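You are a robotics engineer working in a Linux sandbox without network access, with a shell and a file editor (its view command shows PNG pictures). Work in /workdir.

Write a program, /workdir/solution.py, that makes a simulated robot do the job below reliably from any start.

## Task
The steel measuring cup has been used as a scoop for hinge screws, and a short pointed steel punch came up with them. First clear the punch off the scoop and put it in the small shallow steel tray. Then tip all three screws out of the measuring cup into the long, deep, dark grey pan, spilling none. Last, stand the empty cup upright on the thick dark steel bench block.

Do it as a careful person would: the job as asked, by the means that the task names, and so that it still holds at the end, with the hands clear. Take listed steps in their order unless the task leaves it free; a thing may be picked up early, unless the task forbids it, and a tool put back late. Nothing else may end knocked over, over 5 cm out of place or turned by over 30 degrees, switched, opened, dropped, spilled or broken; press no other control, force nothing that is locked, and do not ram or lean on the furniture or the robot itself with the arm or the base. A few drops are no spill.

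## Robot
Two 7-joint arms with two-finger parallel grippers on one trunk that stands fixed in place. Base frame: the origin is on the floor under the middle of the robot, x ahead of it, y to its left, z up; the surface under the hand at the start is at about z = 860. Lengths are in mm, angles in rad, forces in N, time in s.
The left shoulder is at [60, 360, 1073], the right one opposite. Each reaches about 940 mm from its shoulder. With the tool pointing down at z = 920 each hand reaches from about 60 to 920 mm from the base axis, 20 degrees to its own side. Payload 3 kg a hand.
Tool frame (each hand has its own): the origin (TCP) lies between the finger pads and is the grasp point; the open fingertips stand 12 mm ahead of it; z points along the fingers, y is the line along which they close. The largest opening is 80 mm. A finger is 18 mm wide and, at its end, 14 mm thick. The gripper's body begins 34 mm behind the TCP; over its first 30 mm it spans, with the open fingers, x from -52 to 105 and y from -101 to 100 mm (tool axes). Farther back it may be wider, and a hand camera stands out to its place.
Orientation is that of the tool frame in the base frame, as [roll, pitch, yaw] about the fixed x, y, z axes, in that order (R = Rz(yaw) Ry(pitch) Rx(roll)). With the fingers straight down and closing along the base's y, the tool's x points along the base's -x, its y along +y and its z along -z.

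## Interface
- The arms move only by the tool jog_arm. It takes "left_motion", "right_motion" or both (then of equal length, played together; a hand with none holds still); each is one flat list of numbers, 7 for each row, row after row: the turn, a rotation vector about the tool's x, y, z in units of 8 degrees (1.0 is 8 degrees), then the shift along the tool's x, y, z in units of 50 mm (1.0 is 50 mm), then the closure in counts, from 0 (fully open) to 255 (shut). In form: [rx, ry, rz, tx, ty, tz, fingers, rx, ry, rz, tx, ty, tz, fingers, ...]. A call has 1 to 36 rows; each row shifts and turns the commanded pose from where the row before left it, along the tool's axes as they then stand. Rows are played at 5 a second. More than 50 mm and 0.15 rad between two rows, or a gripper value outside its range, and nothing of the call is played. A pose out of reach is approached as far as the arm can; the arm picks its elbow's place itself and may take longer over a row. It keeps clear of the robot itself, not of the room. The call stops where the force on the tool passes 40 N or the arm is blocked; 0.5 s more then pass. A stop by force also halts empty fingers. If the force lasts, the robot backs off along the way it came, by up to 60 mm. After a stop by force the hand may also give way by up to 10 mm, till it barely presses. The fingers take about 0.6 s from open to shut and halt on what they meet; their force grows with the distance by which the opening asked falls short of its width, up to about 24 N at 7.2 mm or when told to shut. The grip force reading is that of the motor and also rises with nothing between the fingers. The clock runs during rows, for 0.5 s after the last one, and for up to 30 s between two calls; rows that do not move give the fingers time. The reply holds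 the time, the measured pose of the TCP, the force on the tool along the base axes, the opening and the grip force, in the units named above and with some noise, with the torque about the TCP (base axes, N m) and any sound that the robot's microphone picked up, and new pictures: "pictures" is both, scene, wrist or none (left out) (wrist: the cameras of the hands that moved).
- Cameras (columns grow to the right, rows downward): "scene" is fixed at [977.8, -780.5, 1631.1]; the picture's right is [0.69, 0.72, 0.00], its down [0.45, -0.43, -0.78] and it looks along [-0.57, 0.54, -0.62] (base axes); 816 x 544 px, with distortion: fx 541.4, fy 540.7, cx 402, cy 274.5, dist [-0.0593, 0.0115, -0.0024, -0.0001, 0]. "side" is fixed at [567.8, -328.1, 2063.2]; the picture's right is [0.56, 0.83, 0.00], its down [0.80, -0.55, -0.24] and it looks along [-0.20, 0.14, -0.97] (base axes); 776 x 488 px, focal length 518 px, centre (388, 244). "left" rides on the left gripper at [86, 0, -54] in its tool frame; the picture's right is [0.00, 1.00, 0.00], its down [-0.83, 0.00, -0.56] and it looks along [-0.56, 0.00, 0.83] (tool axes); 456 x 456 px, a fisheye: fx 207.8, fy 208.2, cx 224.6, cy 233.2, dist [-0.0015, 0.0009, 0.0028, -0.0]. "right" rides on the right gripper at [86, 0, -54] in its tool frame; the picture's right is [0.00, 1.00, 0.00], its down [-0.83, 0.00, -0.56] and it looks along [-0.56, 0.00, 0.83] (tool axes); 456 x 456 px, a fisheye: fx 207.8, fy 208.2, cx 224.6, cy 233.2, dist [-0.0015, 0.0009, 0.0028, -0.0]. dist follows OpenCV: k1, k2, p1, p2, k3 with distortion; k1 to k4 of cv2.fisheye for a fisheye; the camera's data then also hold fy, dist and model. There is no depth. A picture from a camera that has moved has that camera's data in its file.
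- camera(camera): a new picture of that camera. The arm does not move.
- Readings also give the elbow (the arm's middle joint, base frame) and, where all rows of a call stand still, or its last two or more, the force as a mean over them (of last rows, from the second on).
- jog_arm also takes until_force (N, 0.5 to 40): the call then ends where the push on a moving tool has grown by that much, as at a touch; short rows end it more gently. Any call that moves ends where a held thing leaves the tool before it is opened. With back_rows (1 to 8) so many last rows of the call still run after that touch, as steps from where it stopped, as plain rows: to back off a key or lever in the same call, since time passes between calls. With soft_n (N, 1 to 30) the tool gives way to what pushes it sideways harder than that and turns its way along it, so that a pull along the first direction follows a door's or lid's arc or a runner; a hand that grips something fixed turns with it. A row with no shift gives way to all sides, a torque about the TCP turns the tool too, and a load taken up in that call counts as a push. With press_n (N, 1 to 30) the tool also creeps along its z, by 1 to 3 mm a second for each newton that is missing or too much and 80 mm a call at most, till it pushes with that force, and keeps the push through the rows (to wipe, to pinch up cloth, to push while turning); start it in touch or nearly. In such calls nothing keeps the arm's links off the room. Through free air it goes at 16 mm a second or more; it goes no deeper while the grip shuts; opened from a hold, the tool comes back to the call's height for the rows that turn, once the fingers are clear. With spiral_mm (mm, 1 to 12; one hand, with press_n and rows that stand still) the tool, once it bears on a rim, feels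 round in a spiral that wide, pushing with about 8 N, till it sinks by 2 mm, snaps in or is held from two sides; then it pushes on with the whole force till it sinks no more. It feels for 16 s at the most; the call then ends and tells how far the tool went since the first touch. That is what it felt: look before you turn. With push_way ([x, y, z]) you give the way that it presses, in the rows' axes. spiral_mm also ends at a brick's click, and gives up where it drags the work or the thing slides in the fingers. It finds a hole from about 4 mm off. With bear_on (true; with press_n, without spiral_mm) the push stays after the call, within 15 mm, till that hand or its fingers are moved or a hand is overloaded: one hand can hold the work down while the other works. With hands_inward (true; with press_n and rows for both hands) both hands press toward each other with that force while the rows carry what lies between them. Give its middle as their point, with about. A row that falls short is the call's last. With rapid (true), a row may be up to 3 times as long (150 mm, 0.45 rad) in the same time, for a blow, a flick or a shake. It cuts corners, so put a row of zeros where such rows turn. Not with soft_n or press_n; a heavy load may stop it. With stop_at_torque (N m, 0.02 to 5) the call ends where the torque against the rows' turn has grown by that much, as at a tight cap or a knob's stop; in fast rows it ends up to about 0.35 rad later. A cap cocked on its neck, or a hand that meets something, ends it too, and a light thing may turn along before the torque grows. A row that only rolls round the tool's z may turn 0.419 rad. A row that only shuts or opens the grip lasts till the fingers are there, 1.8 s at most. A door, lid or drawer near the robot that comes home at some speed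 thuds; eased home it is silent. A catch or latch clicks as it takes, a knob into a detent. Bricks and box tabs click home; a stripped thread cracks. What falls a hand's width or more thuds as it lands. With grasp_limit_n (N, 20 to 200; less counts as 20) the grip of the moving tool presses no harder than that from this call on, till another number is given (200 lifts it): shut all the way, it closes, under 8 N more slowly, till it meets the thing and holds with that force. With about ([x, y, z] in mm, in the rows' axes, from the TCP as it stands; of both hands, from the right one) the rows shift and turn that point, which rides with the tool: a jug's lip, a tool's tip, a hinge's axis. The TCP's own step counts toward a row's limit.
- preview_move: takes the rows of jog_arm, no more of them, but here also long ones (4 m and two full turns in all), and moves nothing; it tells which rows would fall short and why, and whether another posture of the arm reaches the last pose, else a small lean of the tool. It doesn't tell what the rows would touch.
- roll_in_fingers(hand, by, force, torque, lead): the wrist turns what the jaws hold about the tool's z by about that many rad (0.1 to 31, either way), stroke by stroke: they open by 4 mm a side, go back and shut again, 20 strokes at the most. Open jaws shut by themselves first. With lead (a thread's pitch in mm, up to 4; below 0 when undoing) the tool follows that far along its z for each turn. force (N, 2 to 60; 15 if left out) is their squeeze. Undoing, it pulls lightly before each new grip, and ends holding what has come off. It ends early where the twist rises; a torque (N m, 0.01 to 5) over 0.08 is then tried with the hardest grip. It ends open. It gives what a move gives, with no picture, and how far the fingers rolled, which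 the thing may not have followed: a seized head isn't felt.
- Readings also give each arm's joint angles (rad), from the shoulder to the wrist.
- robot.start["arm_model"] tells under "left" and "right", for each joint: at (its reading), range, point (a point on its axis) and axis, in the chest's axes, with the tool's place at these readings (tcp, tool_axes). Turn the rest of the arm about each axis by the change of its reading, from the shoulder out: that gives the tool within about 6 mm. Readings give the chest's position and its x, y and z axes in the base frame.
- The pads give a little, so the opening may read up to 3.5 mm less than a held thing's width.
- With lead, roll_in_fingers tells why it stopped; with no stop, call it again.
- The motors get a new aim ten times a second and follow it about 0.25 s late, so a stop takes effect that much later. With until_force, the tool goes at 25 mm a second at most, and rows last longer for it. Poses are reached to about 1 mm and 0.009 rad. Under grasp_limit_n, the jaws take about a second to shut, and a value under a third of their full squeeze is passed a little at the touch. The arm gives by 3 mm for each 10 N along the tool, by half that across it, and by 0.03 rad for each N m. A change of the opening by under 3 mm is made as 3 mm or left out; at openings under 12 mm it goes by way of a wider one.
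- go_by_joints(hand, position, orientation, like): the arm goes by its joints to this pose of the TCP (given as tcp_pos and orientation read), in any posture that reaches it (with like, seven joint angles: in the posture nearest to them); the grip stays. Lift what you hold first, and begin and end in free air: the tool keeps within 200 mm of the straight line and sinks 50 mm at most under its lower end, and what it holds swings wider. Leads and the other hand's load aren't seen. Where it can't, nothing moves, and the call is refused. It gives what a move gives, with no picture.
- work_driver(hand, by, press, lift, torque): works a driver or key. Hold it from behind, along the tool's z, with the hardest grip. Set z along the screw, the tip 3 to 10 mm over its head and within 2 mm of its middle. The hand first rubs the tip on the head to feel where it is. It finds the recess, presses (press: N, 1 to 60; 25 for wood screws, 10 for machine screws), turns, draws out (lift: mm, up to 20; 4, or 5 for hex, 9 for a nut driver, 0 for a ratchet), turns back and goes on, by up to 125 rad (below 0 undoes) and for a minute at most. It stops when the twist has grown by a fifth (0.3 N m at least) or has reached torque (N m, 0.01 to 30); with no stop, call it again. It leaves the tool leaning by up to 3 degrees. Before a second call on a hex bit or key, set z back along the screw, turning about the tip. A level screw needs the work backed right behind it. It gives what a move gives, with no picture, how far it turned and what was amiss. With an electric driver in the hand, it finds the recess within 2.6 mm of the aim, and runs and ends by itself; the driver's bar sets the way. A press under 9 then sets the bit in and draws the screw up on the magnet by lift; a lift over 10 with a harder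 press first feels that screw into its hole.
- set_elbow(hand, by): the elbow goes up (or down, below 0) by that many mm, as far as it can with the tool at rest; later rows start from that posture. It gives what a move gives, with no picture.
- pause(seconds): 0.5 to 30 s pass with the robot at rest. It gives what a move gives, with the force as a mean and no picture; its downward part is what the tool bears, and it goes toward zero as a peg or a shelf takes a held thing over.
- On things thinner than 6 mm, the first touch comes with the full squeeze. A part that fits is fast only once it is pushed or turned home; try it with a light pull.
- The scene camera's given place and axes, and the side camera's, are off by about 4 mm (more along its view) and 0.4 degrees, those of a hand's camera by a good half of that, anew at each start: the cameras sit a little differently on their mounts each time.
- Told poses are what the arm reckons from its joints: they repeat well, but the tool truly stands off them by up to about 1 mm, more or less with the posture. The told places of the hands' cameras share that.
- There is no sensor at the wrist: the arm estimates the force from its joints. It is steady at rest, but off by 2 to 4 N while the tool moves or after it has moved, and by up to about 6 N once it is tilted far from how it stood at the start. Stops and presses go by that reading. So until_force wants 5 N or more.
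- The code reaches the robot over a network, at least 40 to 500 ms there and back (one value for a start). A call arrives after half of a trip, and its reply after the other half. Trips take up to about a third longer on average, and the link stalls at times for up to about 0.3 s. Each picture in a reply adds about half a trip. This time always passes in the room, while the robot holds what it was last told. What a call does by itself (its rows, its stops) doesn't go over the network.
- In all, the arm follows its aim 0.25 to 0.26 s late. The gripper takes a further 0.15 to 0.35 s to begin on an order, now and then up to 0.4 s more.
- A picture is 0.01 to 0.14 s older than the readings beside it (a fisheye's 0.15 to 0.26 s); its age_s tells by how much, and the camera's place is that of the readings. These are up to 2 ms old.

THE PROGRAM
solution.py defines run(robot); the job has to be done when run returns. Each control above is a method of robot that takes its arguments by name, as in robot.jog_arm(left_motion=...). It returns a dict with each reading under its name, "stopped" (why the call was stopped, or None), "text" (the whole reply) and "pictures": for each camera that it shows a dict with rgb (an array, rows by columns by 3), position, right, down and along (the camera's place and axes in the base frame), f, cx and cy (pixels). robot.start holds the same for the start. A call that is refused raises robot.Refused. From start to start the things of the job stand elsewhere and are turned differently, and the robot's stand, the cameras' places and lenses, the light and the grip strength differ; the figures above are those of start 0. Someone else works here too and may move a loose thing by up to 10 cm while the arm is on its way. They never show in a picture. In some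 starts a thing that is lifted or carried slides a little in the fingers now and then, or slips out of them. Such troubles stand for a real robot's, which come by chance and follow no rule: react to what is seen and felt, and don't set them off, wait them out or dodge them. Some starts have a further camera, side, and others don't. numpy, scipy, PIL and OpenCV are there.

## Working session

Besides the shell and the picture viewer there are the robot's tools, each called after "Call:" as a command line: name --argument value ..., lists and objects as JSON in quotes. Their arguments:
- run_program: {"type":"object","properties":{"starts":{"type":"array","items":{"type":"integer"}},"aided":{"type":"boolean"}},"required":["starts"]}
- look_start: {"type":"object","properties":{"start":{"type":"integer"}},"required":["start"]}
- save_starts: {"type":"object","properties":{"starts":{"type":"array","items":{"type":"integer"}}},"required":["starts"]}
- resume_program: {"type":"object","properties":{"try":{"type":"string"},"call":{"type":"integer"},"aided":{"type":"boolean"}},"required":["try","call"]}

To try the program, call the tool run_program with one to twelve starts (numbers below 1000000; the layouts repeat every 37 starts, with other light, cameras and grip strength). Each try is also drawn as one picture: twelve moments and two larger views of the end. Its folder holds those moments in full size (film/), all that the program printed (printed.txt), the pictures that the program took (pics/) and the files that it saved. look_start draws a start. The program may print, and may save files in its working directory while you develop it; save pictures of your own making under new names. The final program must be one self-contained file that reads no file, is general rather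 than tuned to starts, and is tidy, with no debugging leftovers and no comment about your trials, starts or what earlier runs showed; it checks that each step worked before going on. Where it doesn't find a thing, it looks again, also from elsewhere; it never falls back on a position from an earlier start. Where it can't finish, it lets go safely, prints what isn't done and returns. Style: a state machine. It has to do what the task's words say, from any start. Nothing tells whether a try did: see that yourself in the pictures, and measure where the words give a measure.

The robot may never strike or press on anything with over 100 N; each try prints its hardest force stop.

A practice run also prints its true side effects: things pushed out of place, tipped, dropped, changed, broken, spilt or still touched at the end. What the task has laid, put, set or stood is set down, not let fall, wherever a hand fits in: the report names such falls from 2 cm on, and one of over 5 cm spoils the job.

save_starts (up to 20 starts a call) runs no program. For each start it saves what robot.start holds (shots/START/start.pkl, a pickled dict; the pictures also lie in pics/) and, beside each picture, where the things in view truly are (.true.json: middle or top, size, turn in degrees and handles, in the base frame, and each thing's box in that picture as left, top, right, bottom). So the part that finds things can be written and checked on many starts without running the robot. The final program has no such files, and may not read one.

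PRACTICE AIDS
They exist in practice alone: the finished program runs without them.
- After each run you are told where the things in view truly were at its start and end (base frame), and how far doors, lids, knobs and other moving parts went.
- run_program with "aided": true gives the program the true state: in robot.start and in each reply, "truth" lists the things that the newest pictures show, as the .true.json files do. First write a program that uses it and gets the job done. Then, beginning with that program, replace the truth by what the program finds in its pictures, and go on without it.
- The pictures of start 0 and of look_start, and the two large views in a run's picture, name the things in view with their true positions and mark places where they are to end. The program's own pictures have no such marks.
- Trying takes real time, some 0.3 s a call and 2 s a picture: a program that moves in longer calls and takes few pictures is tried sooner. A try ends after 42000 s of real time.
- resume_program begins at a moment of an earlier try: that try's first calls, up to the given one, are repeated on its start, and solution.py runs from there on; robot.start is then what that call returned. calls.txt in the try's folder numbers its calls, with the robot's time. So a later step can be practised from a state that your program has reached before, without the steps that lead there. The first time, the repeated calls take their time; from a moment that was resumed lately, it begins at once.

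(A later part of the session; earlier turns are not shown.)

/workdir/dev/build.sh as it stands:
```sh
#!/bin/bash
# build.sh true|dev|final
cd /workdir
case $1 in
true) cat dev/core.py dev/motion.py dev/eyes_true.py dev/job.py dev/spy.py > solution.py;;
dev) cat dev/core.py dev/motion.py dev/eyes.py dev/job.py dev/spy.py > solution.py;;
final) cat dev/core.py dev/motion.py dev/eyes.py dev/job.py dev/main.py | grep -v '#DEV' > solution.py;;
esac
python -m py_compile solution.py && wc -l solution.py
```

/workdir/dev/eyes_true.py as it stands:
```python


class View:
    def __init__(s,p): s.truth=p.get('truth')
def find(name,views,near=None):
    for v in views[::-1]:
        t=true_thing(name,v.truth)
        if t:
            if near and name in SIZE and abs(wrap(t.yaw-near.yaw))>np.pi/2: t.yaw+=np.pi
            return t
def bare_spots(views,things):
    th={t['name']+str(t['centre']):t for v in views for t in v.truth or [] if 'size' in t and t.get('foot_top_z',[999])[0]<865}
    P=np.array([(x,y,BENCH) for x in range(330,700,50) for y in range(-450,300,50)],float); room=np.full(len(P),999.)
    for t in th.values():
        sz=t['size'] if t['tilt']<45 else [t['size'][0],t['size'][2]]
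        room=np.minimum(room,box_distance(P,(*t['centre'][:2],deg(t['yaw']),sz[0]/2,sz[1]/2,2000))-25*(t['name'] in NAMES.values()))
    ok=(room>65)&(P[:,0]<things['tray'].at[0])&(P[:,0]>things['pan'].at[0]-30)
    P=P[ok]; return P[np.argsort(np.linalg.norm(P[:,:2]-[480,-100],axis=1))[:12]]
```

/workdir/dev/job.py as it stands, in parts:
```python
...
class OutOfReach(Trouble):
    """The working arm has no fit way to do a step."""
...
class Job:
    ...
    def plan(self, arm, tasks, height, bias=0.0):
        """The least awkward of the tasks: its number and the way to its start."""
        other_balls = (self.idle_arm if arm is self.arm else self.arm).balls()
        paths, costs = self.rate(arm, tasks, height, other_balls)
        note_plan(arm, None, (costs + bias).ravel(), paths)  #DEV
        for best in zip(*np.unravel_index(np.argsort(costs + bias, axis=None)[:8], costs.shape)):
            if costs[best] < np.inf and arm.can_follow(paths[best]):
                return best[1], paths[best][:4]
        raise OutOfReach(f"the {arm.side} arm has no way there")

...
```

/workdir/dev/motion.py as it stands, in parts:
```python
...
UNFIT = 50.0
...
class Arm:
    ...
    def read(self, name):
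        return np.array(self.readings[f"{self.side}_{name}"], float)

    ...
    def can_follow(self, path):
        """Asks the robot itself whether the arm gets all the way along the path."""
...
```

```bash
cd /workdir; for i in 3 15 22 24 25 6; do echo "== $i"; grep -v -E '^ *[0-9.]+ [A-Z_]+$' runs/008_start$i/dev.txt | grep -v -E "inhand.*\[( *-?[01]\.[0-9]? *){3}\] tilt [012] " | cut -c1-330; done
```

```text
== 3
  21.0    plan left  cost 26.2 rank 31.7 [ 2.  0.  0.  7. 16.  2.  0.  0.] [  0. 270. 179. 154.] 33.0
  38.1    plan left  cost 25.1 rank 25.2 [ 1.  0.  0.  6. 16.  3.  0.  0.] [179. 167. 154. 154.] 33.0
  43.9    inhand [look tray 0] punch [ 0.9  0.  -3.9] tilt 3 dyaw 0 open 14.4 27.9
  43.9    inhand [look tray 0] punch [ 0.9  0.  -3.9] tilt 3 dyaw 0 open 14.4 27.9
  43.9    inhand [look tray 0] punch [ 0.9  0.  -3.9] tilt 3 dyaw 0 open 14.4 27.9
  45.3    inhand [look tray 0] punch [ 0.8 -0.  -3.8] tilt 3 dyaw 0 open 14.4 28.3
  48.0    inhand [look tray 1] punch [ 0.5  0.1 -4.2] tilt 3 dyaw 0 open 14.4 27.6
  51.4 down dz=3.4
  56.6    LEFT [look tray 2] centre punch [861.0, -38.0, 869.0] -116.0 tilt 0
  96.0    heard thud, thud
 101.4    inhand [tipped back] cup [ 6.  -0.4 37.6] tilt 45 dyaw 0 open 18.4 28.2
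 116.2 down dz=0.0
 121.3    LEFT [look cup 2] measuring cup [577.0, -294.0, 936.0] -180.0 tilt 0
== 15
  44.6 down dz=0.1
  49.5    LEFT [look tray 2] centre punch [690.0, 8.0, 869.0] 137.0 tilt 0
  85.3    heard thud, thud
  90.4    inhand [tipped back] cup [ 5.4  1.2 36.5] tilt 45 dyaw 0 open 18.5 30.1
 110.3 down dz=0.3
 115.2    LEFT [look cup 2] measuring cup [349.0, -492.0, 936.0] 120.0 tilt 0
== 22
  22.8    plan left  cost 58.6 rank 64.1 [ 2.  0.  0. 40. 16.  1.  0.  0.] [ -0. 269. 179. 209.] 33.0
  41.1    plan left  cost 56.5 rank 56.5 [ 1.  0.  0. 38. 16.  2.  0.  0.] [179. 194. 209. 209.] 33.0
  55.5 down dz=0.2
  60.8    LEFT [look tray 2] centre punch [858.0, 18.0, 869.0] -61.0 tilt 0
 100.8    heard thud
 106.3    inhand [tipped back] cup [ 4.8  1.1 38. ] tilt 45 dyaw 0 open 18.5 42.9
 124.6 down dz=-0.2
 129.9    LEFT [look cup 2] measuring cup [526.0, -354.0, 936.0] -180.0 tilt 0
== 24
  44.3    inhand [look tray 0] punch [ 0.2 -0.2 -2. ] tilt 2 dyaw 0 open 14.3 32.7
  44.3    inhand [look tray 0] punch [ 0.2 -0.2 -2. ] tilt 2 dyaw 0 open 14.3 32.7
  44.3    inhand [look tray 0] punch [ 0.2 -0.2 -2. ] tilt 2 dyaw 0 open 14.3 32.7
  46.5    inhand [look tray 0] punch [ 0.3 -0.2 -2. ] tilt 2 dyaw 0 open 14.3 33.0
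  53.5 down dz=1.5
  59.1    LEFT [look tray 2] centre punch [720.0, -126.0, 869.0] -61.0 tilt 0
  77.1    plan left  cost 15.7 rank 17.0 [ 2.  0.  0.  0.  0. 12.  2.  0.] [ 90. 337. 225. 225.] 45.0
  77.1    PREVIEW left hand would fall short: row 7, 8 (row 7: the arm would meet the other arm; short by 28.0 mm and 0.244 rad; another posture of the arm reaches the last pose)
  77.1    PREVIEW left hand would fall short: row 7, 8 (row 7: the arm would meet the other arm; short by 37.0 mm and 0.175 rad; another posture of the arm reaches the last pose)
  77.1    PREVIEW left hand would fall short: row 7, 8 (row 7: the arm would meet the other arm; short by 18.0 mm and 0.105 rad; another posture of the arm reaches the last pose)
  77.1    PREVIEW left hand would fall short: row 7, 8 (row 7: the arm would meet the other arm; short by 21.0 mm and 0.227 rad; another posture of the arm reaches the last pose)
  90.5 down dz=-0.3
  97.8    plan right  cost 39.5 rank 39.5 [ 1.  0.  0.  0.  0.  0.  0. 38.] [-0. 45. 90. 90.] 45.0
 104.6    LEFT [look cup 0] measuring cup [431.0, 92.0, 886.0] 90.0 tilt 0
 131.6    heard thud
 137.2    inhand [tipped back] cup [ 6.6  0.2 37.4] tilt 45 dyaw 0 open 18.4 32.8
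 157.4 down dz=0.0
 163.0    LEFT [look cup 2] measuring cup [417.0, -596.0, 936.0] 90.0 tilt 0
== 25
  50.8 down dz=-0.2
  55.7    LEFT [look tray 2] centre punch [562.0, -79.0, 869.0] 81.0 tilt 0
  55.7    plan left  cost 27.6 rank 27.6 [ 1.  0. 26.  0.  0.  0.  0.  0.] [-9. 40. 90. 90.] 45.0
  89.6    heard thud, thud
  94.8    inhand [tipped back] cup [ 6.8 -0.6 38.1] tilt 45 dyaw 1 open 18.4 30.4
 109.1 down dz=1.4
 114.2    LEFT [look cup 2] measuring cup [333.0, -296.0, 936.0] 135.0 tilt 0
== 6
  54.5 down dz=0.1
  59.6    LEFT [look tray 2] centre punch [408.0, -109.0, 869.0] -42.0 tilt 0
 101.3    inhand [tipped back] cup [ 6.8 -0.6 38.2] tilt 45 dyaw 1 open 18.4 44.3
 104.8    plan left  cost 39.3 rank 42.8 [ 1.  0.  0. 38.  0.  0.  0.  0.] [-165. -210.  105.  105.] 45.0
 120.0 down dz=0.2
 125.2    LEFT [look cup 2] measuring cup [391.0, -525.0, 936.0] 105.0 tilt 0
```

View /workdir/runs/008_start24/film.png

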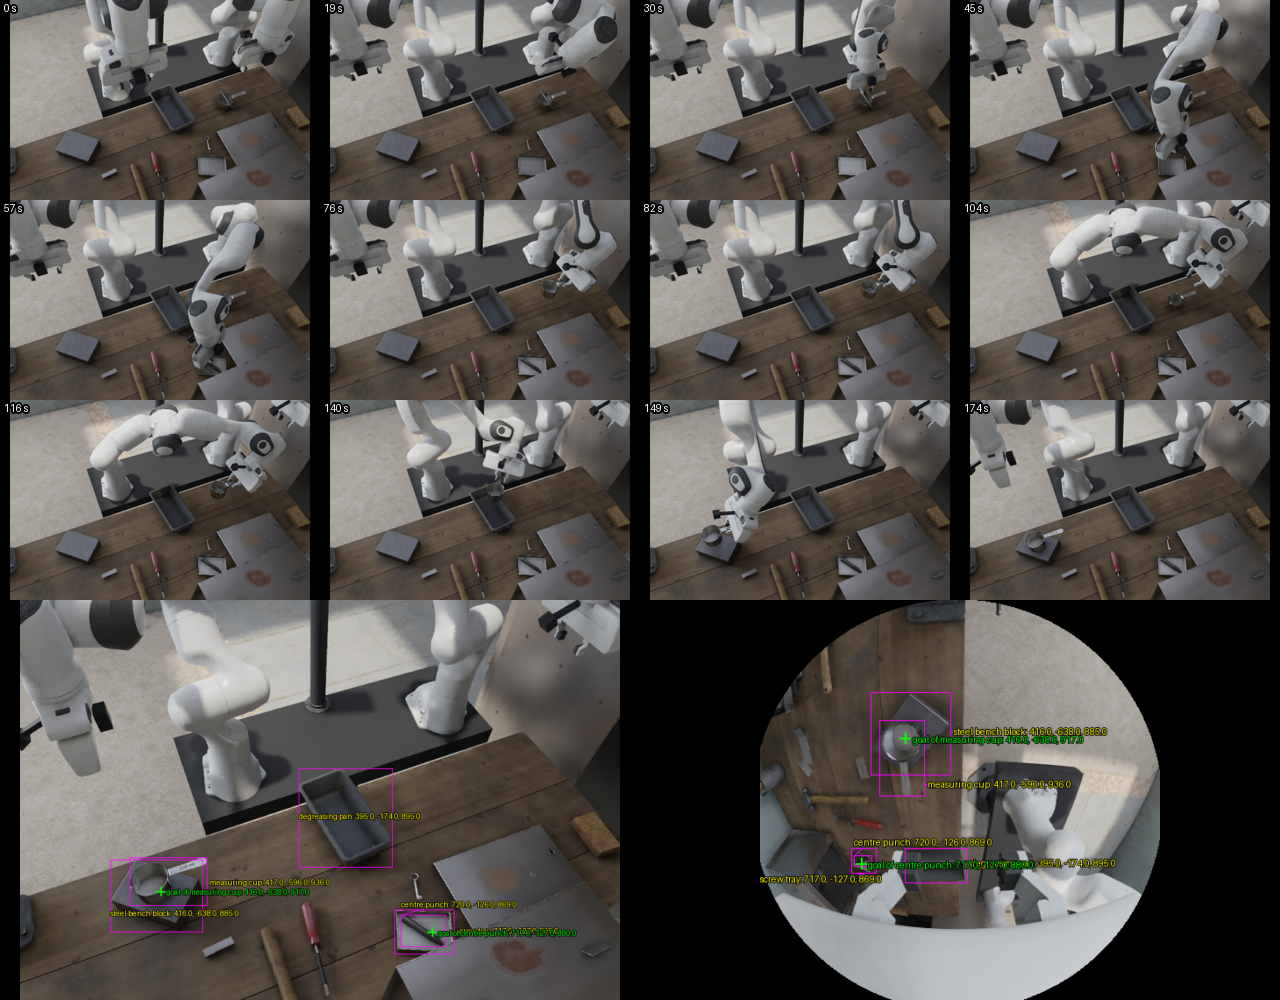

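```bash
cd /workdir && python - <<'EOF'
s=open('dev/job.py').read()
a=s.index("        for best in zip"); b=s.index("        raise OutOfReach(f\"the {arm.side}")
s=s[:a]+'''        costs += bias
        for _ in range(10):
            best = np.unravel_index(costs.argmin(), costs.shape)
            if costs[best] == np.inf:
                break
            if arm.can_follow(paths[best]):
                return best[1], paths[best][:4]
            costs[best] = np.inf
            costs[:, best[1]] += UNFIT
'''+s[b:]
open('dev/job.py','w').write(s)
EOF
dev/build.sh true
```

```text
717 solution.py
```

Call:
run_program --starts '[1,2,41,42,44,45,46,47,48,49,50,51]' --aided true

```text
start 1: the program ran to its end; ended at 122 s after 107 calls; force stops 0; side effects: none; picture: runs/009_start1/film.png
truly, at the start (base frame, mm): centre punch middle [452.0, 249.0, 918.0], turned -91.0 degrees; screw tray middle [649.0, -41.0, 869.0], turned -134.0 degrees; measuring cup middle [450.0, 292.0, 886.0], turned 90.0 degrees; degreasing pan middle [408.0, -32.0, 895.0], turned -53.0 degrees; steel bench block middle [414.0, -360.0, 885.0], turned 27.0 degrees; locker box door stop middle [833.0, 208.0, 985.0], turned to 40.0 degrees (shut -45.0, open 60.0); left fixing tab middle [922.0, 170.0, 1125.0], turned to 50.0 degrees (shut 0.0, open 60.0); locker box door panel middle [685.0, 276.0, 870.0], turned -92.0 degrees; spare locker key middle [610.0, 65.0, 862.0], turned -20.0 degrees; right fixing tab middle [922.0, -60.0, 1125.0], turned to 50.0 degrees (shut 0.0, open 60.0); screwdriver middle [657.0, -206.0, 872.0], turned -10.0 degrees
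truly, at the end (base frame, mm): centre punch middle [650.0, -41.0, 869.0], turned -79.0 degrees; screw tray middle [649.0, -41.0, 869.0], turned -134.0 degrees; measuring cup middle [384.0, -330.0, 936.0], turned 135.0 degrees; degreasing pan middle [408.0, -32.0, 895.0], turned -53.0 degrees; steel bench block middle [414.0, -360.0, 885.0], turned 27.0 degrees; vice jaw middle [299.0, -850.0, 930.0], slid to 0.0 (shut 0.0, open 80.0); vice screw bar middle [225.0, -850.0, 906.0], turned to 0.0 degrees (shut 0.0, open 200.0)
truly, parts that move: locker box door stop turns from -45 (shut) to 60 (open) degrees: 40 at the start, 40 to 40 on the way, 40 at the end; left fixing tab turns from 0 (shut) to 60 (open) degrees: 50 at the start, 50 to 50 on the way, 50 at the end; right fixing tab turns from 0 (shut) to 60 (open) degrees: 50 at the start, 50 to 50 on the way, 50 at the end; locker box hinge turns from 0 (shut) to 95 (open) degrees: 0 at the start, 0 to 0 on the way, 0 at the end; vice jaw slides from 0 (shut) to 80 (open) mm: 0 at the start, 0 to 0 on the way, 0 at the end; vice screw bar turns from 0 (shut) to 200 (open) degrees: 0 at the start, 0 to 0 on the way, 0 at the end; left bench drawer slides from 0 (shut) to 320 (open) mm: 0 at the start, 0 to 0 on the way, 0 at the end; middle bench drawer slides from 0 (shut) to 320 (open) mm: 0 at the start, 0 to 0 on the way, 0 at the end
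The job is done.

start 2: the program ran to its end; ended at 214 s after 134 calls; force stops 0; side effects: none; picture: runs/009_start2/film.png
truly, at the start (base frame, mm): centre punch middle [551.0, 399.0, 918.0], turned -91.0 degrees; screw tray middle [751.0, 51.0, 869.0], turned -16.0 degrees; measuring cup middle [550.0, 442.0, 886.0], turned 90.0 degrees; degreasing pan middle [543.0, 143.0, 895.0], turned -110.0 degrees; hinge screw middle [540.0, 412.0, 870.0], turned -90.0 degrees; steel bench block middle [528.0, -390.0, 885.0], turned 64.0 degrees
truly, at the end (base frame, mm): centre punch middle [754.0, 51.0, 869.0], turned -71.0 degrees; screw tray middle [751.0, 51.0, 869.0], turned -16.0 degrees; measuring cup middle [509.0, -362.0, 936.0], turned 120.0 degrees; degreasing pan middle [543.0, 143.0, 895.0], turned -110.0 degrees; steel bench block middle [528.0, -390.0, 885.0], turned 64.0 degrees; vice jaw middle [400.0, -700.0, 930.0], slid to 0.0 (shut 0.0, open 80.0); vice screw bar middle [325.0, -700.0, 906.0], turned to 0.0 degrees (shut 0.0, open 200.0)
truly, parts that move: vice jaw slides from 0 (shut) to 80 (open) mm: 0 at the start, 0 to 0 on the way, 0 at the end; vice screw bar turns from 0 (shut) to 200 (open) degrees: 0 at the start, 0 to 0 on the way, 0 at the end; locker box door stop turns from -45 (shut) to 60 (open) degrees: 40 at the start, 40 to 40 on the way, 40 at the end; left fixing tab turns from 0 (shut) to 60 (open) degrees: 50 at the start, 50 to 50 on the way, 50 at the end; locker box hinge turns from 0 (shut) to 95 (open) degrees: 0 at the start, 0 to 0 on the way, 0 at the end; right fixing tab turns from 0 (shut) to 60 (open) degrees: 50 at the start, 50 to 50 on the way, 50 at the end; middle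 bench drawer slides from 0 (shut) to 320 (open) mm: 0 at the start, 0 to 0 on the way, 0 at the end; left bench drawer slides from 0 (shut) to 320 (open) mm: 0 at the start, 0 to 0 on the way, 0 at the end
STAND_CUP: the left hand did not arrive (stopped in row 13 (left hand): the held thing left the tool; the commanded pose is now the measured one)
The job is done.

start 41: the program ran to its end; ended at 135 s after 107 calls; force stops 0; side effects: none; picture: runs/009_start41/film.png
truly, at the start (base frame, mm): centre punch middle [401.0, 249.0, 918.0], turned -91.0 degrees; screw tray middle [682.0, -38.0, 869.0], turned 166.0 degrees; measuring cup middle [400.0, 292.0, 886.0], turned 90.0 degrees; degreasing pan middle [333.0, -18.0, 895.0], turned 49.0 degrees; hinge screw middle [390.0, 262.0, 870.0], turned -90.0 degrees; hinge screw middle [390.0, 238.0, 870.0], turned -90.0 degrees; steel bench block middle [347.0, -388.0, 885.0], turned 129.0 degrees; left fixing tab middle [872.0, 170.0, 1125.0], turned to 50.0 degrees (shut 0.0, open 60.0); locker box door stop middle [783.0, 208.0, 985.0], turned to 40.0 degrees (shut -45.0, open 60.0); locker box door panel middle [635.0, 276.0, 870.0], turned -92.0 degrees; right fixing tab middle [872.0, -60.0, 1125.0], turned to 50.0 degrees (shut 0.0, open 60.0); locker box hinge middle [784.0, -55.0, 985.0], turned to 0.0 degrees (shut 0.0, open 95.0); screwdriver middle [607.0, -206.0, 872.0], turned -10.0 degrees; steel locker box middle [890.0, 52.0, 987.0], turned -90.0 degrees; spare locker key middle [560.0, 65.0, 862.0], turned -20.0 degrees; steel offcut middle [525.0, -397.0, 866.0], turned -85.0 degrees
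truly, at the end (base frame, mm): centre punch middle [684.0, -37.0, 869.0], turned -69.0 degrees; screw tray middle [682.0, -38.0, 869.0], turned 166.0 degrees; measuring cup middle [326.0, -352.0, 936.0], turned 119.0 degrees; degreasing pan middle [333.0, -18.0, 895.0], turned 49.0 degrees; hinge screw middle [344.0, -20.0, 868.0], turned 160.0 degrees; hinge screw middle [406.0, 27.0, 868.0], turned -21.0 degrees; hinge screw middle [391.0, 29.0, 868.0], turned 179.0 degrees; steel bench block middle [347.0, -388.0, 885.0], turned 129.0 degrees; vice jaw middle [250.0, -850.0, 930.0], slid to 0.0 (shut 0.0, open 80.0); vice screw bar middle [175.0, -850.0, 906.0], turned to 0.0 degrees (shut 0.0, open 200.0)
truly, parts that move: left fixing tab turns from 0 (shut) to 60 (open) degrees: 50 at the start, 50 to 50 on the way, 50 at the end; locker box door stop turns from -45 (shut) to 60 (open) degrees: 40 at the start, 40 to 40 on the way, 40 at the end; right fixing tab turns from 0 (shut) to 60 (open) degrees: 50 at the start, 50 to 50 on the way, 50 at the end; locker box hinge turns from 0 (shut) to 95 (open) degrees: 0 at the start, 0 to 0 on the way, 0 at the end; bent end of the strip turns from 0 (shut) to 60 (open) degrees: 35 at the start, 35 to 35 on the way, 35 at the end; vice jaw slides from 0 (shut) to 80 (open) mm: 0 at the start, 0 to 0 on the way, 0 at the end; vice screw bar turns from 0 (shut) to 200 (open) degrees: 0 at the start, 0 to 0 on the way, 0 at the end; middle bench drawer slides from 0 (shut) to 320 (open) mm: 0 at the start, 0 to 0 on the way, 0 at the end
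The job is done.

start 42: the program ran to its end; ended at 141 s after 107 calls; force stops 0; side effects: none; picture: runs/009_start42/film.png
truly, at the start (base frame, mm): centre punch middle [452.0, 299.0, 918.0], turned -91.0 degrees; screw tray middle [596.0, 27.0, 869.0], turned -14.0 degrees; measuring cup middle [450.0, 342.0, 886.0], turned 90.0 degrees; degreasing pan middle [364.0, 35.0, 895.0], turned -100.0 degrees; steel bench block middle [451.0, -307.0, 885.0], turned -136.0 degrees; screwdriver middle [657.0, -156.0, 872.0], turned -10.0 degrees; steel offcut middle [575.0, -347.0, 866.0], turned -85.0 degrees
truly, at the end (base frame, mm): centre punch middle [597.0, 26.0, 869.0], turned -69.0 degrees; screw tray middle [596.0, 27.0, 869.0], turned -14.0 degrees; measuring cup middle [408.0, -296.0, 936.0], turned 165.0 degrees; degreasing pan middle [364.0, 35.0, 895.0], turned -100.0 degrees; hinge screw middle [336.0, 113.0, 868.0], turned -159.0 degrees; hinge screw middle [400.0, 129.0, 868.0], turned 2.0 degrees; hinge screw middle [367.0, 89.0, 868.0], turned 123.0 degrees; steel bench block middle [451.0, -307.0, 885.0], turned -136.0 degrees; vice jaw middle [299.0, -800.0, 930.0], slid to 0.0 (shut 0.0, open 80.0); vice screw bar middle [225.0, -800.0, 906.0], turned to 0.0 degrees (shut 0.0, open 200.0)
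truly, parts that move: vice jaw slides from 0 (shut) to 80 (open) mm: 0 at the start, 0 to 0 on the way, 0 at the end; vice screw bar turns from 0 (shut) to 200 (open) degrees: 0 at the start, 0 to 0 on the way, 0 at the end; locker box door stop turns from -45 (shut) to 60 (open) degrees: 40 at the start, 40 to 40 on the way, 40 at the end; left fixing tab turns from 0 (shut) to 60 (open) degrees: 50 at the start, 50 to 50 on the way, 50 at the end; locker box hinge turns from 0 (shut) to 95 (open) degrees: 0 at the start, 0 to 0 on the way, 0 at the end; right fixing tab turns from 0 (shut) to 60 (open) degrees: 50 at the start, 50 to 50 on the way, 50 at the end; left bench drawer slides from 0 (shut) to 320 (open) mm: 0 at the start, 0 to 0 on the way, 0 at the end; middle bench drawer slides from 0 (shut) to 320 (open) mm: 0 at the start, 0 to 0 on the way, 0 at the end
The job is done.

start 44: the program ran to its end; ended at 164 s after 107 calls; force stops 0; side effects: none; picture: runs/009_start44/film.png
truly, at the start (base frame, mm): centre punch middle [451.0, 249.0, 918.0], turned -91.0 degrees; screw tray middle [702.0, -104.0, 869.0], turned -13.0 degrees; measuring cup middle [450.0, 292.0, 886.0], turned 90.0 degrees; degreasing pan middle [429.0, -27.0, 895.0], turned 26.0 degrees; steel bench block middle [354.0, -365.0, 885.0], turned -104.0 degrees; locker box door stop middle [833.0, 208.0, 985.0], turned to 40.0 degrees (shut -45.0, open 60.0); left fixing tab middle [922.0, 170.0, 1125.0], turned to 50.0 degrees (shut 0.0, open 60.0); screwdriver middle [657.0, -206.0, 872.0], turned -10.0 degrees; spare locker key middle [610.0, 65.0, 862.0], turned -20.0 degrees; locker box door panel middle [685.0, 276.0, 870.0], turned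 -92.0 degrees; steel offcut middle [575.0, -397.0, 866.0], turned -85.0 degrees; locker box hinge middle [834.0, -55.0, 985.0], turned to 0.0 degrees (shut 0.0, open 95.0); right fixing tab middle [922.0, -60.0, 1125.0], turned to 50.0 degrees (shut 0.0, open 60.0)
truly, at the end (base frame, mm): centre punch middle [705.0, -103.0, 869.0], turned -68.0 degrees; screw tray middle [702.0, -104.0, 869.0], turned -13.0 degrees; measuring cup middle [325.0, -335.0, 936.0], turned 136.0 degrees; degreasing pan middle [429.0, -27.0, 895.0], turned 26.0 degrees; hinge screw middle [448.0, -12.0, 868.0], turned -122.0 degrees; hinge screw middle [481.0, -46.0, 868.0], turned 120.0 degrees; hinge screw middle [509.0, 16.0, 868.0], turned 129.0 degrees; steel bench block middle [354.0, -365.0, 885.0], turned -104.0 degrees; vice jaw middle [300.0, -850.0, 930.0], slid to 0.0 (shut 0.0, open 80.0); vice screw bar middle [225.0, -850.0, 906.0], turned to 0.0 degrees (shut 0.0, open 200.0)
truly, parts that move: locker box door stop turns from -45 (shut) to 60 (open) degrees: 40 at the start, 40 to 40 on the way, 40 at the end; left fixing tab turns from 0 (shut) to 60 (open) degrees: 50 at the start, 50 to 50 on the way, 50 at the end; locker box hinge turns from 0 (shut) to 95 (open) degrees: 0 at the start, 0 to 0 on the way, 0 at the end; right fixing tab turns from 0 (shut) to 60 (open) degrees: 50 at the start, 50 to 50 on the way, 50 at the end; vice jaw slides from 0 (shut) to 80 (open) mm: 0 at the start, 0 to 0 on the way, 0 at the end; vice screw bar turns from 0 (shut) to 200 (open) degrees: 0 at the start, 0 to 0 on the way, 0 at the end; middle bench drawer slides from 0 (shut) to 320 (open) mm: 0 at the start, 0 to 0 on the way, 0 at the end; left bench drawer slides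 from 0 (shut) to 320 (open) mm: 0 at the start, 0 to 0 on the way, 0 at the end
The job is done.

start 45: the program ran to its end; ended at 117 s after 107 calls; force stops 0; side effects: none; picture: runs/009_start45/film.png
truly, at the start (base frame, mm): centre punch middle [452.0, 299.0, 918.0], turned -91.0 degrees; screw tray middle [657.0, 14.0, 869.0], turned 156.0 degrees; measuring cup middle [450.0, 342.0, 886.0], turned 90.0 degrees; degreasing pan middle [377.0, 40.0, 895.0], turned -95.0 degrees; steel bench block middle [469.0, -228.0, 885.0], turned -95.0 degrees; locker box door panel middle [686.0, 326.0, 870.0], turned -92.0 degrees; locker box door stop middle [833.0, 258.0, 985.0], turned to 40.0 degrees (shut -45.0, open 60.0); screwdriver middle [657.0, -156.0, 872.0], turned -10.0 degrees; left fixing tab middle [923.0, 220.0, 1125.0], turned to 50.0 degrees (shut 0.0, open 60.0); spare locker key middle [610.0, 115.0, 862.0], turned -20.0 degrees; locker box hinge middle [834.0, -5.0, 985.0], turned to 0.0 degrees (shut 0.0, open 95.0); right fixing tab middle [922.0, -10.0, 1125.0], turned to 50.0 degrees (shut 0.0, open 60.0); steel offcut middle [575.0, -347.0, 866.0], turned -85.0 degrees
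truly, at the end (base frame, mm): centre punch middle [659.0, 14.0, 869.0], turned -79.0 degrees; screw tray middle [657.0, 14.0, 869.0], turned 156.0 degrees; measuring cup middle [432.0, -249.0, 936.0], turned -149.0 degrees; degreasing pan middle [377.0, 40.0, 895.0], turned -95.0 degrees; hinge screw middle [358.0, 140.0, 870.0], turned -154.0 degrees; hinge screw middle [377.0, 103.0, 868.0], turned -178.0 degrees; steel bench block middle [469.0, -228.0, 885.0], turned -95.0 degrees; vice jaw middle [299.0, -800.0, 930.0], slid to 0.0 (shut 0.0, open 80.0); vice screw bar middle [225.0, -800.0, 906.0], turned to 0.0 degrees (shut 0.0, open 200.0)
truly, parts that move: locker box door stop turns from -45 (shut) to 60 (open) degrees: 40 at the start, 40 to 40 on the way, 40 at the end; left fixing tab turns from 0 (shut) to 60 (open) degrees: 50 at the start, 50 to 50 on the way, 50 at the end; locker box hinge turns from 0 (shut) to 95 (open) degrees: 0 at the start, 0 to 0 on the way, 0 at the end; right fixing tab turns from 0 (shut) to 60 (open) degrees: 50 at the start, 50 to 50 on the way, 50 at the end; bench grinder wheels turns from 0 (shut) to 180 (open) degrees: 0 at the start, 0 to 0 on the way, 0 at the end; vice jaw slides from 0 (shut) to 80 (open) mm: 0 at the start, 0 to 0 on the way, 0 at the end; vice screw bar turns from 0 (shut) to 200 (open) degrees: 0 at the start, 0 to 0 on the way, 0 at the end; middle bench drawer slides from 0 (shut) to 320 (open) mm: 0 at the start, 0 to 0 on the way, 0 at the end
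The job is done.

start 46: the program ran to its end; ended at 185 s after 139 calls; force stops 0; side effects: none; picture: runs/009_start46/film.png
truly, at the start (base frame, mm): centre punch middle [401.0, 249.0, 918.0], turned -91.0 degrees; screw tray middle [673.0, -36.0, 869.0], turned -26.0 degrees; measuring cup middle [400.0, 292.0, 886.0], turned 90.0 degrees; degreasing pan middle [340.0, -39.0, 895.0], turned -157.0 degrees; hinge screw middle [390.0, 262.0, 870.0], turned -90.0 degrees; steel bench block middle [402.0, -232.0, 885.0], turned -6.0 degrees; right fixing tab middle [872.0, -60.0, 1125.0], turned to 50.0 degrees (shut 0.0, open 60.0); locker box hinge middle [784.0, -55.0, 985.0], turned to 0.0 degrees (shut 0.0, open 95.0); locker box door stop middle [783.0, 208.0, 985.0], turned to 40.0 degrees (shut -45.0, open 60.0); screwdriver middle [607.0, -206.0, 872.0], turned -10.0 degrees; locker box door panel middle [635.0, 276.0, 870.0], turned -92.0 degrees; left fixing tab middle [872.0, 170.0, 1125.0], turned to 50.0 degrees (shut 0.0, open 60.0); spare locker key middle [560.0, 65.0, 862.0], turned -20.0 degrees; ball-peen hammer middle [674.0, -296.0, 873.0], turned -2.0 degrees; steel offcut middle [525.0, -397.0, 866.0], turned -85.0 degrees
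truly, at the end (base frame, mm): centre punch middle [675.0, -36.0, 869.0], turned -81.0 degrees; screw tray middle [673.0, -36.0, 869.0], turned -26.0 degrees; measuring cup middle [362.0, -221.0, 936.0], turned 166.0 degrees; degreasing pan middle [340.0, -39.0, 895.0], turned -157.0 degrees; hinge screw middle [436.0, -44.0, 867.0], turned 24.0 degrees; hinge screw middle [410.0, 34.0, 868.0], turned -7.0 degrees; hinge screw middle [411.0, -5.0, 868.0], turned 160.0 degrees; steel bench block middle [402.0, -232.0, 885.0], turned -6.0 degrees; vice jaw middle [250.0, -850.0, 930.0], slid to 0.0 (shut 0.0, open 80.0); vice screw bar middle [175.0, -850.0, 906.0], turned to 0.0 degrees (shut 0.0, open 200.0)
truly, parts that move: right fixing tab turns from 0 (shut) to 60 (open) degrees: 50 at the start, 50 to 50 on the way, 50 at the end; locker box hinge turns from 0 (shut) to 95 (open) degrees: 0 at the start, 0 to 0 on the way, 0 at the end; locker box door stop turns from -45 (shut) to 60 (open) degrees: 40 at the start, 40 to 40 on the way, 40 at the end; left fixing tab turns from 0 (shut) to 60 (open) degrees: 50 at the start, 50 to 50 on the way, 50 at the end; bent end of the strip turns from 0 (shut) to 60 (open) degrees: 35 at the start, 35 to 35 on the way, 35 at the end; bench grinder wheels turns from 0 (shut) to 180 (open) degrees: 0 at the start, 0 to 0 on the way, 0 at the end; vice jaw slides from 0 (shut) to 80 (open) mm: 0 at the start, 0 to 0 on the way, 0 at the end; vice screw bar turns from 0 (shut) to 200 (open) degrees: 0 at the start, 0 to 0 on the way, 0 at the end
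TAKE_CUP: the left hand did not arrive (stopped in row 4 (left hand): the held thing left the tool; the commanded pose is now the measured one)
TAKE_CUP: the left hand did not arrive (stopped in row 4 (left hand): the held thing left the tool; the commanded pose is now the measured one)
The job is done.

start 47: the program ran to its end; ended at 128 s after 108 calls; force stops 0; side effects: none; picture: runs/009_start47/film.png
truly, at the start (base frame, mm): centre punch middle [351.0, 299.0, 918.0], turned -91.0 degrees; screw tray middle [567.0, -16.0, 869.0], turned -168.0 degrees; measuring cup middle [350.0, 342.0, 886.0], turned 90.0 degrees; degreasing pan middle [351.0, 107.0, 895.0], turned -82.0 degrees; hinge screw middle [340.0, 312.0, 870.0], turned -90.0 degrees; hinge screw middle [362.0, 300.0, 870.0], turned -90.0 degrees; steel bench block middle [307.0, -303.0, 885.0], turned 63.0 degrees; left fixing tab middle [822.0, 220.0, 1125.0], turned to 50.0 degrees (shut 0.0, open 60.0); locker box door stop middle [733.0, 258.0, 985.0], turned to 40.0 degrees (shut -45.0, open 60.0); right fixing tab middle [822.0, -10.0, 1125.0], turned to 50.0 degrees (shut 0.0, open 60.0); locker box door panel middle [585.0, 326.0, 870.0], turned -92.0 degrees; locker box hinge middle [734.0, -5.0, 985.0], turned to 0.0 degrees (shut 0.0, open 95.0); screwdriver middle [557.0, -156.0, 872.0], turned -10.0 degrees
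truly, at the end (base frame, mm): centre punch middle [567.0, -17.0, 869.0], turned 137.0 degrees; screw tray middle [567.0, -16.0, 869.0], turned -168.0 degrees; measuring cup middle [348.0, -292.0, 936.0], turned 15.0 degrees; degreasing pan middle [351.0, 107.0, 895.0], turned -82.0 degrees; hinge screw middle [327.0, 131.0, 870.0], turned 137.0 degrees; steel bench block middle [307.0, -303.0, 885.0], turned 63.0 degrees; vice jaw middle [200.0, -800.0, 930.0], slid to 0.0 (shut 0.0, open 80.0); vice screw bar middle [125.0, -800.0, 906.0], turned to 0.0 degrees (shut 0.0, open 200.0); locker box door panel middle [585.0, 326.0, 870.0], turned -92.0 degrees; wire brush middle [535.0, -710.0, 880.0], turned -86.0 degrees
truly, parts that move: left fixing tab turns from 0 (shut) to 60 (open) degrees: 50 at the start, 50 to 50 on the way, 50 at the end; locker box door stop turns from -45 (shut) to 60 (open) degrees: 40 at the start, 40 to 40 on the way, 40 at the end; right fixing tab turns from 0 (shut) to 60 (open) degrees: 50 at the start, 50 to 50 on the way, 50 at the end; locker box hinge turns from 0 (shut) to 95 (open) degrees: 0 at the start, 0 to 0 on the way, 0 at the end; bench grinder wheels turns from 0 (shut) to 180 (open) degrees: 0 at the start, 0 to 0 on the way, 0 at the end; bent end of the strip turns from 0 (shut) to 60 (open) degrees: 35 at the start, 35 to 35 on the way, 35 at the end; bench grinder switch turns from -7 (shut) to 7 (open) degrees: -7 at the start, -7 to -7 on the way, -7 at the end; vice jaw slides from 0 (shut) to 80 (open) mm: 0 at the start, 0 to 0 on the way, 0 at the end
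The job is done.

start 48: the program ran to its end; ended at 144 s after 123 calls; force stops 0; side effects: none; picture: runs/009_start48/film.png
truly, at the start (base frame, mm): centre punch middle [401.0, 249.0, 918.0], turned -91.0 degrees; screw tray middle [549.0, -78.0, 869.0], turned 170.0 degrees; measuring cup middle [400.0, 292.0, 886.0], turned 90.0 degrees; degreasing pan middle [361.0, -63.0, 895.0], turned -112.0 degrees; hinge screw middle [390.0, 262.0, 870.0], turned -90.0 degrees; hinge screw middle [390.0, 238.0, 870.0], turned -90.0 degrees; hinge screw middle [412.0, 250.0, 870.0], turned -90.0 degrees; steel bench block middle [312.0, -419.0, 885.0], turned -168.0 degrees; screwdriver middle [607.0, -206.0, 872.0], turned -10.0 degrees; left fixing tab middle [872.0, 170.0, 1125.0], turned to 50.0 degrees (shut 0.0, open 60.0); locker box door stop middle [783.0, 208.0, 985.0], turned to 40.0 degrees (shut -45.0, open 60.0); locker box hinge middle [784.0, -55.0, 985.0], turned to 0.0 degrees (shut 0.0, open 95.0); spare locker key middle [560.0, 65.0, 862.0], turned -20.0 degrees; right fixing tab middle [872.0, -60.0, 1125.0], turned to 50.0 degrees (shut 0.0, open 60.0); locker box door panel middle [635.0, 276.0, 870.0], turned -92.0 degrees; steel offcut middle [525.0, -397.0, 866.0], turned -85.0 degrees
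truly, at the end (base frame, mm): centre punch middle [551.0, -77.0, 869.0], turned -65.0 degrees; screw tray middle [549.0, -78.0, 869.0], turned 170.0 degrees; measuring cup middle [299.0, -379.0, 936.0], turned 105.0 degrees; degreasing pan middle [361.0, -63.0, 895.0], turned -113.0 degrees; hinge screw middle [346.0, -6.0, 867.0], turned 9.0 degrees; hinge screw middle [352.0, -2.0, 867.0], turned 17.0 degrees; hinge screw middle [399.0, -3.0, 868.0], turned -98.0 degrees; steel bench block middle [312.0, -419.0, 885.0], turned -168.0 degrees; vice jaw middle [250.0, -850.0, 930.0], slid to 0.0 (shut 0.0, open 80.0); vice screw bar middle [175.0, -850.0, 906.0], turned to 0.0 degrees (shut 0.0, open 200.0)
truly, parts that move: left fixing tab turns from 0 (shut) to 60 (open) degrees: 50 at the start, 50 to 50 on the way, 50 at the end; locker box door stop turns from -45 (shut) to 60 (open) degrees: 40 at the start, 40 to 40 on the way, 40 at the end; locker box hinge turns from 0 (shut) to 95 (open) degrees: 0 at the start, 0 to 0 on the way, 0 at the end; right fixing tab turns from 0 (shut) to 60 (open) degrees: 50 at the start, 50 to 50 on the way, 50 at the end; bent end of the strip turns from 0 (shut) to 60 (open) degrees: 35 at the start, 35 to 35 on the way, 35 at the end; vice jaw slides from 0 (shut) to 80 (open) mm: 0 at the start, 0 to 0 on the way, 0 at the end; vice screw bar turns from 0 (shut) to 200 (open) degrees: 0 at the start, 0 to 0 on the way, 0 at the end; middle bench drawer slides from 0 (shut) to 320 (open) mm: 0 at the start, 0 to 0 on the way, 0 at the end
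TAKE_CUP: the left hand did not arrive (stopped in row 5 (left hand): the held thing left the tool; the commanded pose is now the measured one)
The job is done.

start 49: the program ran to its end; ended at 142 s after 107 calls; force stops 0; side effects: none; picture: runs/009_start49/film.png
truly, at the start (base frame, mm): centre punch middle [401.0, 249.0, 918.0], turned -91.0 degrees; screw tray middle [535.0, -96.0, 869.0], turned 98.0 degrees; measuring cup middle [400.0, 292.0, 886.0], turned 90.0 degrees; degreasing pan middle [357.0, -24.0, 895.0], turned 70.0 degrees; hinge screw middle [390.0, 262.0, 870.0], turned -90.0 degrees; steel bench block middle [301.0, -387.0, 885.0], turned -73.0 degrees; locker box door stop middle [783.0, 208.0, 985.0], turned to 40.0 degrees (shut -45.0, open 60.0); left fixing tab middle [872.0, 170.0, 1125.0], turned to 50.0 degrees (shut 0.0, open 60.0); locker box door panel middle [635.0, 276.0, 870.0], turned -92.0 degrees; right fixing tab middle [872.0, -60.0, 1125.0], turned to 50.0 degrees (shut 0.0, open 60.0); locker box hinge middle [784.0, -55.0, 985.0], turned to 0.0 degrees (shut 0.0, open 95.0); sanding block middle [620.0, 550.0, 875.0], turned -5.0 degrees; screwdriver middle [607.0, -206.0, 872.0], turned -10.0 degrees; spare locker key middle [560.0, 65.0, 862.0], turned -20.0 degrees
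truly, at the end (base frame, mm): centre punch middle [536.0, -97.0, 869.0], turned -137.0 degrees; screw tray middle [535.0, -96.0, 869.0], turned 98.0 degrees; measuring cup middle [302.0, -345.0, 936.0], turned 90.0 degrees; degreasing pan middle [357.0, -24.0, 895.0], turned 70.0 degrees; hinge screw middle [327.0, 19.0, 867.0], turned -175.0 degrees; steel bench block middle [301.0, -387.0, 885.0], turned -73.0 degrees; vice jaw middle [250.0, -850.0, 930.0], slid to 0.0 (shut 0.0, open 80.0); vice screw bar middle [175.0, -850.0, 906.0], turned to 0.0 degrees (shut 0.0, open 200.0)
truly, parts that move: locker box door stop turns from -45 (shut) to 60 (open) degrees: 40 at the start, 40 to 40 on the way, 40 at the end; left fixing tab turns from 0 (shut) to 60 (open) degrees: 50 at the start, 50 to 50 on the way, 50 at the end; right fixing tab turns from 0 (shut) to 60 (open) degrees: 50 at the start, 50 to 50 on the way, 50 at the end; locker box hinge turns from 0 (shut) to 95 (open) degrees: 0 at the start, 0 to 0 on the way, 0 at the end; bent end of the strip turns from 0 (shut) to 60 (open) degrees: 35 at the start, 35 to 35 on the way, 35 at the end; bench grinder wheels turns from 0 (shut) to 180 (open) degrees: 0 at the start, 0 to 0 on the way, 0 at the end; vice jaw slides from 0 (shut) to 80 (open) mm: 0 at the start, 0 to 0 on the way, 0 at the end; vice screw bar turns from 0 (shut) to 200 (open) degrees: 0 at the start, 0 to 0 on the way, 0 at the end
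The job is done.

start 50: the program ran to its end; ended at 158 s after 107 calls; force stops 0; side effects: none; picture: runs/009_start50/film.png
truly, at the start (base frame, mm): centre punch middle [452.0, 249.0, 918.0], turned -91.0 degrees; screw tray middle [619.0, -89.0, 869.0], turned 0.0 degrees; measuring cup middle [450.0, 292.0, 886.0], turned 90.0 degrees; degreasing pan middle [357.0, -30.0, 895.0], turned -95.0 degrees; hinge screw middle [440.0, 262.0, 870.0], turned -90.0 degrees; hinge screw middle [462.0, 250.0, 870.0], turned -90.0 degrees; steel bench block middle [406.0, -447.0, 885.0], turned -76.0 degrees; screwdriver middle [657.0, -206.0, 872.0], turned -10.0 degrees; steel offcut middle [575.0, -397.0, 866.0], turned -85.0 degrees
truly, at the end (base frame, mm): centre punch middle [621.0, -90.0, 869.0], turned -125.0 degrees; screw tray middle [619.0, -89.0, 869.0], turned 0.0 degrees; measuring cup middle [396.0, -405.0, 936.0], turned 106.0 degrees; degreasing pan middle [357.0, -30.0, 895.0], turned -95.0 degrees; steel bench block middle [406.0, -447.0, 885.0], turned -76.0 degrees; vice jaw middle [299.0, -850.0, 930.0], slid to 0.0 (shut 0.0, open 80.0); vice screw bar middle [225.0, -850.0, 906.0], turned to 0.0 degrees (shut 0.0, open 200.0)
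truly, parts that move: locker box hinge turns from 0 (shut) to 95 (open) degrees: 0 at the start, 0 to 0 on the way, 0 at the end; vice jaw slides from 0 (shut) to 80 (open) mm: 0 at the start, 0 to 0 on the way, 0 at the end; vice screw bar turns from 0 (shut) to 200 (open) degrees: 0 at the start, 0 to 0 on the way, 0 at the end; locker box door stop turns from -45 (shut) to 60 (open) degrees: 40 at the start, 40 to 40 on the way, 40 at the end; left fixing tab turns from 0 (shut) to 60 (open) degrees: 50 at the start, 50 to 50 on the way, 50 at the end; right fixing tab turns from 0 (shut) to 60 (open) degrees: 50 at the start, 50 to 50 on the way, 50 at the end; middle bench drawer slides from 0 (shut) to 320 (open) mm: 0 at the start, 0 to 0 on the way, 0 at the end; left bench drawer slides from 0 (shut) to 320 (open) mm: 0 at the start, 0 to 0 on the way, 0 at the end
The job is done.

start 51: the program ran to its end; ended at 165 s after 124 calls; force stops 0; side effects: none; picture: runs/009_start51/film.png
truly, at the start (base frame, mm): centre punch middle [401.0, 249.0, 918.0], turned -91.0 degrees; screw tray middle [564.0, -90.0, 869.0], turned 147.0 degrees; measuring cup middle [400.0, 292.0, 886.0], turned 90.0 degrees; degreasing pan middle [347.0, -73.0, 895.0], turned -124.0 degrees; hinge screw middle [390.0, 262.0, 870.0], turned -90.0 degrees; hinge screw middle [412.0, 250.0, 870.0], turned -90.0 degrees; steel bench block middle [487.0, -525.0, 885.0], turned 9.0 degrees; screwdriver middle [607.0, -206.0, 872.0], turned -10.0 degrees; steel offcut middle [525.0, -397.0, 866.0], turned -85.0 degrees
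truly, at the end (base frame, mm): centre punch middle [567.0, -89.0, 869.0], turned -88.0 degrees; screw tray middle [564.0, -90.0, 869.0], turned 147.0 degrees; measuring cup middle [465.0, -488.0, 936.0], turned 121.0 degrees; degreasing pan middle [347.0, -73.0, 895.0], turned -124.0 degrees; hinge screw middle [386.0, -82.0, 868.0], turned -58.0 degrees; steel bench block middle [487.0, -525.0, 885.0], turned 9.0 degrees; vice jaw middle [250.0, -850.0, 930.0], slid to 0.0 (shut 0.0, open 80.0); vice screw bar middle [175.0, -850.0, 906.0], turned to 0.0 degrees (shut 0.0, open 200.0)
truly, parts that move: right fixing tab turns from 0 (shut) to 60 (open) degrees: 50 at the start, 50 to 50 on the way, 50 at the end; locker box hinge turns from 0 (shut) to 95 (open) degrees: 0 at the start, 0 to 0 on the way, 0 at the end; bent end of the strip turns from 0 (shut) to 60 (open) degrees: 35 at the start, 35 to 35 on the way, 35 at the end; bench grinder wheels turns from 0 (shut) to 180 (open) degrees: 0 at the start, 0 to 0 on the way, 0 at the end; vice jaw slides from 0 (shut) to 80 (open) mm: 0 at the start, 0 to 0 on the way, 0 at the end; vice screw bar turns from 0 (shut) to 200 (open) degrees: 0 at the start, 0 to 0 on the way, 0 at the end; locker box door stop turns from -45 (shut) to 60 (open) degrees: 40 at the start, 40 to 40 on the way, 40 at the end; left fixing tab turns from 0 (shut) to 60 (open) degrees: 50 at the start, 50 to 50 on the way, 50 at the end
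TAKE_CUP: the left hand did not arrive (stopped in row 6 (left hand): the held thing left the tool; the commanded pose is now the measured one)
The job is done.
```

```bash
cd /workdir; cat > dev/show.sh <<'EOF'
#!/bin/bash
for d in "$@"; do echo "== $d"; grep -v -E '^ *[0-9.]+ [A-Z_]+$' $d/dev.txt | grep -v -E "inhand.*\[( *-?[01]\.[0-9]? *){3}\] tilt [012] |tipped back|heard|LEFT \[look (tray|cup) 2|down dz=-?0|  plan " | awk '!(/inhand/ && $4$5==p){print} {p=$4$5}' | cut -c1-200; done
EOF
chmod +x dev/show.sh; dev/show.sh runs/009_start*
```

```text
== runs/009_start1
== runs/009_start2
 108.7    inhand [look pan 0] cup [ 1.4  1.3 -0.4] tilt 3 dyaw 0 open 17.6 33.8
 133.2    inhand [upright] cup [ 1.   1.8 -0.6] tilt 3 dyaw 0 open 17.8 33.9
 138.2    STOP [STAND_CUP] stopped in row 13 (left hand): the held thing left the tool; the commanded pose is now the measured one [ 514.3   37.9 1008.1] 17.8
 144.4    LEFT [look cup 0] measuring cup [498.0, -192.0, 886.0] 126.0 tilt 0
 154.8    MOVED [look cup 1] measuring cup [498.0, -192.0, 886.0] 126.0 -> [524.0, -110.0, 886.0] 125.0 tilt 0
 196.2 down dz=-6.0
== runs/009_start41
== runs/009_start42
 111.0    inhand [upright] cup [ 2.1 -0.7  0.6] tilt 1 dyaw 0 open 18.3 32.1
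 122.2    inhand [look block 1] cup [ 2.1  0.7 -0.5] tilt 1 dyaw 0 open 18.3 32.0
== runs/009_start44
== runs/009_start45
== runs/009_start46
  48.9    inhand [look tray 0] punch [ 0.2  0.1 -2.6] tilt 3 dyaw 0 open 14.3 33.2
  55.7    inhand [look tray 1] punch [ 0.8 -0.2 -2.1] tilt 3 dyaw 0 open 14.3 33.6
  60.0 down dz=2.5
  83.5    STOP [look cup 1] stopped in row 4 (left hand): the held thing left the tool; the commanded pose is now the measured one [399.6 319.2 924.7] 17.7
  88.6    LEFT [look cup 0] measuring cup [398.0, 303.0, 886.0] 92.0 tilt 0
 103.0    STOP [look cup 1] stopped in row 4 (left hand): the held thing left the tool; the commanded pose is now the measured one [397.1 330.1 925. ] 17.7
 107.8    LEFT [look cup 0] measuring cup [408.0, 323.0, 886.0] 84.0 tilt 0
== runs/009_start47
  40.6    inhand [look tray 0] punch [-0.1  0.1 -0.8] tilt 3 dyaw 0 open 14.5 28.3
  45.6    inhand [look tray 1] punch [-1.  -0.  -1.5] tilt 3 dyaw 0 open 14.5 28.1
  49.1 down dz=1.9
== runs/009_start48
  48.2 down dz=1.1
  67.9    STOP [look cup 1] stopped in row 5 (left hand): the held thing left the tool; the commanded pose is now the measured one [400.3 318.9 925.1] 18.0
  72.7    LEFT [look cup 0] measuring cup [402.0, 313.0, 886.0] 86.0 tilt 0
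 129.2 down dz=-1.1
== runs/009_start49
  53.3 down dz=2.2
== runs/009_start50
  62.4 down dz=2.0
== runs/009_start51
  39.4    MOVED [lifted punch] measuring cup [400.0, 292.0, 886.0] 90.0 -> [401.0, 296.0, 886.0] 89.0 tilt 0
  77.8    STOP [look cup 1] stopped in row 6 (left hand): the held thing left the tool; the commanded pose is now the measured one [401.3 323.5 924.8] 17.9
  82.9    LEFT [look cup 0] measuring cup [404.0, 339.0, 886.0] 77.0 tilt 0
 107.3    inhand [look pan 0] cup [ 0.  -2.  -0.4] tilt 1 dyaw 1 open 17.8 23.8
 143.8    inhand [look block 1] cup [ 0.8  0.3 -2.2] tilt 1 dyaw 0 open 18.4 23.7
```

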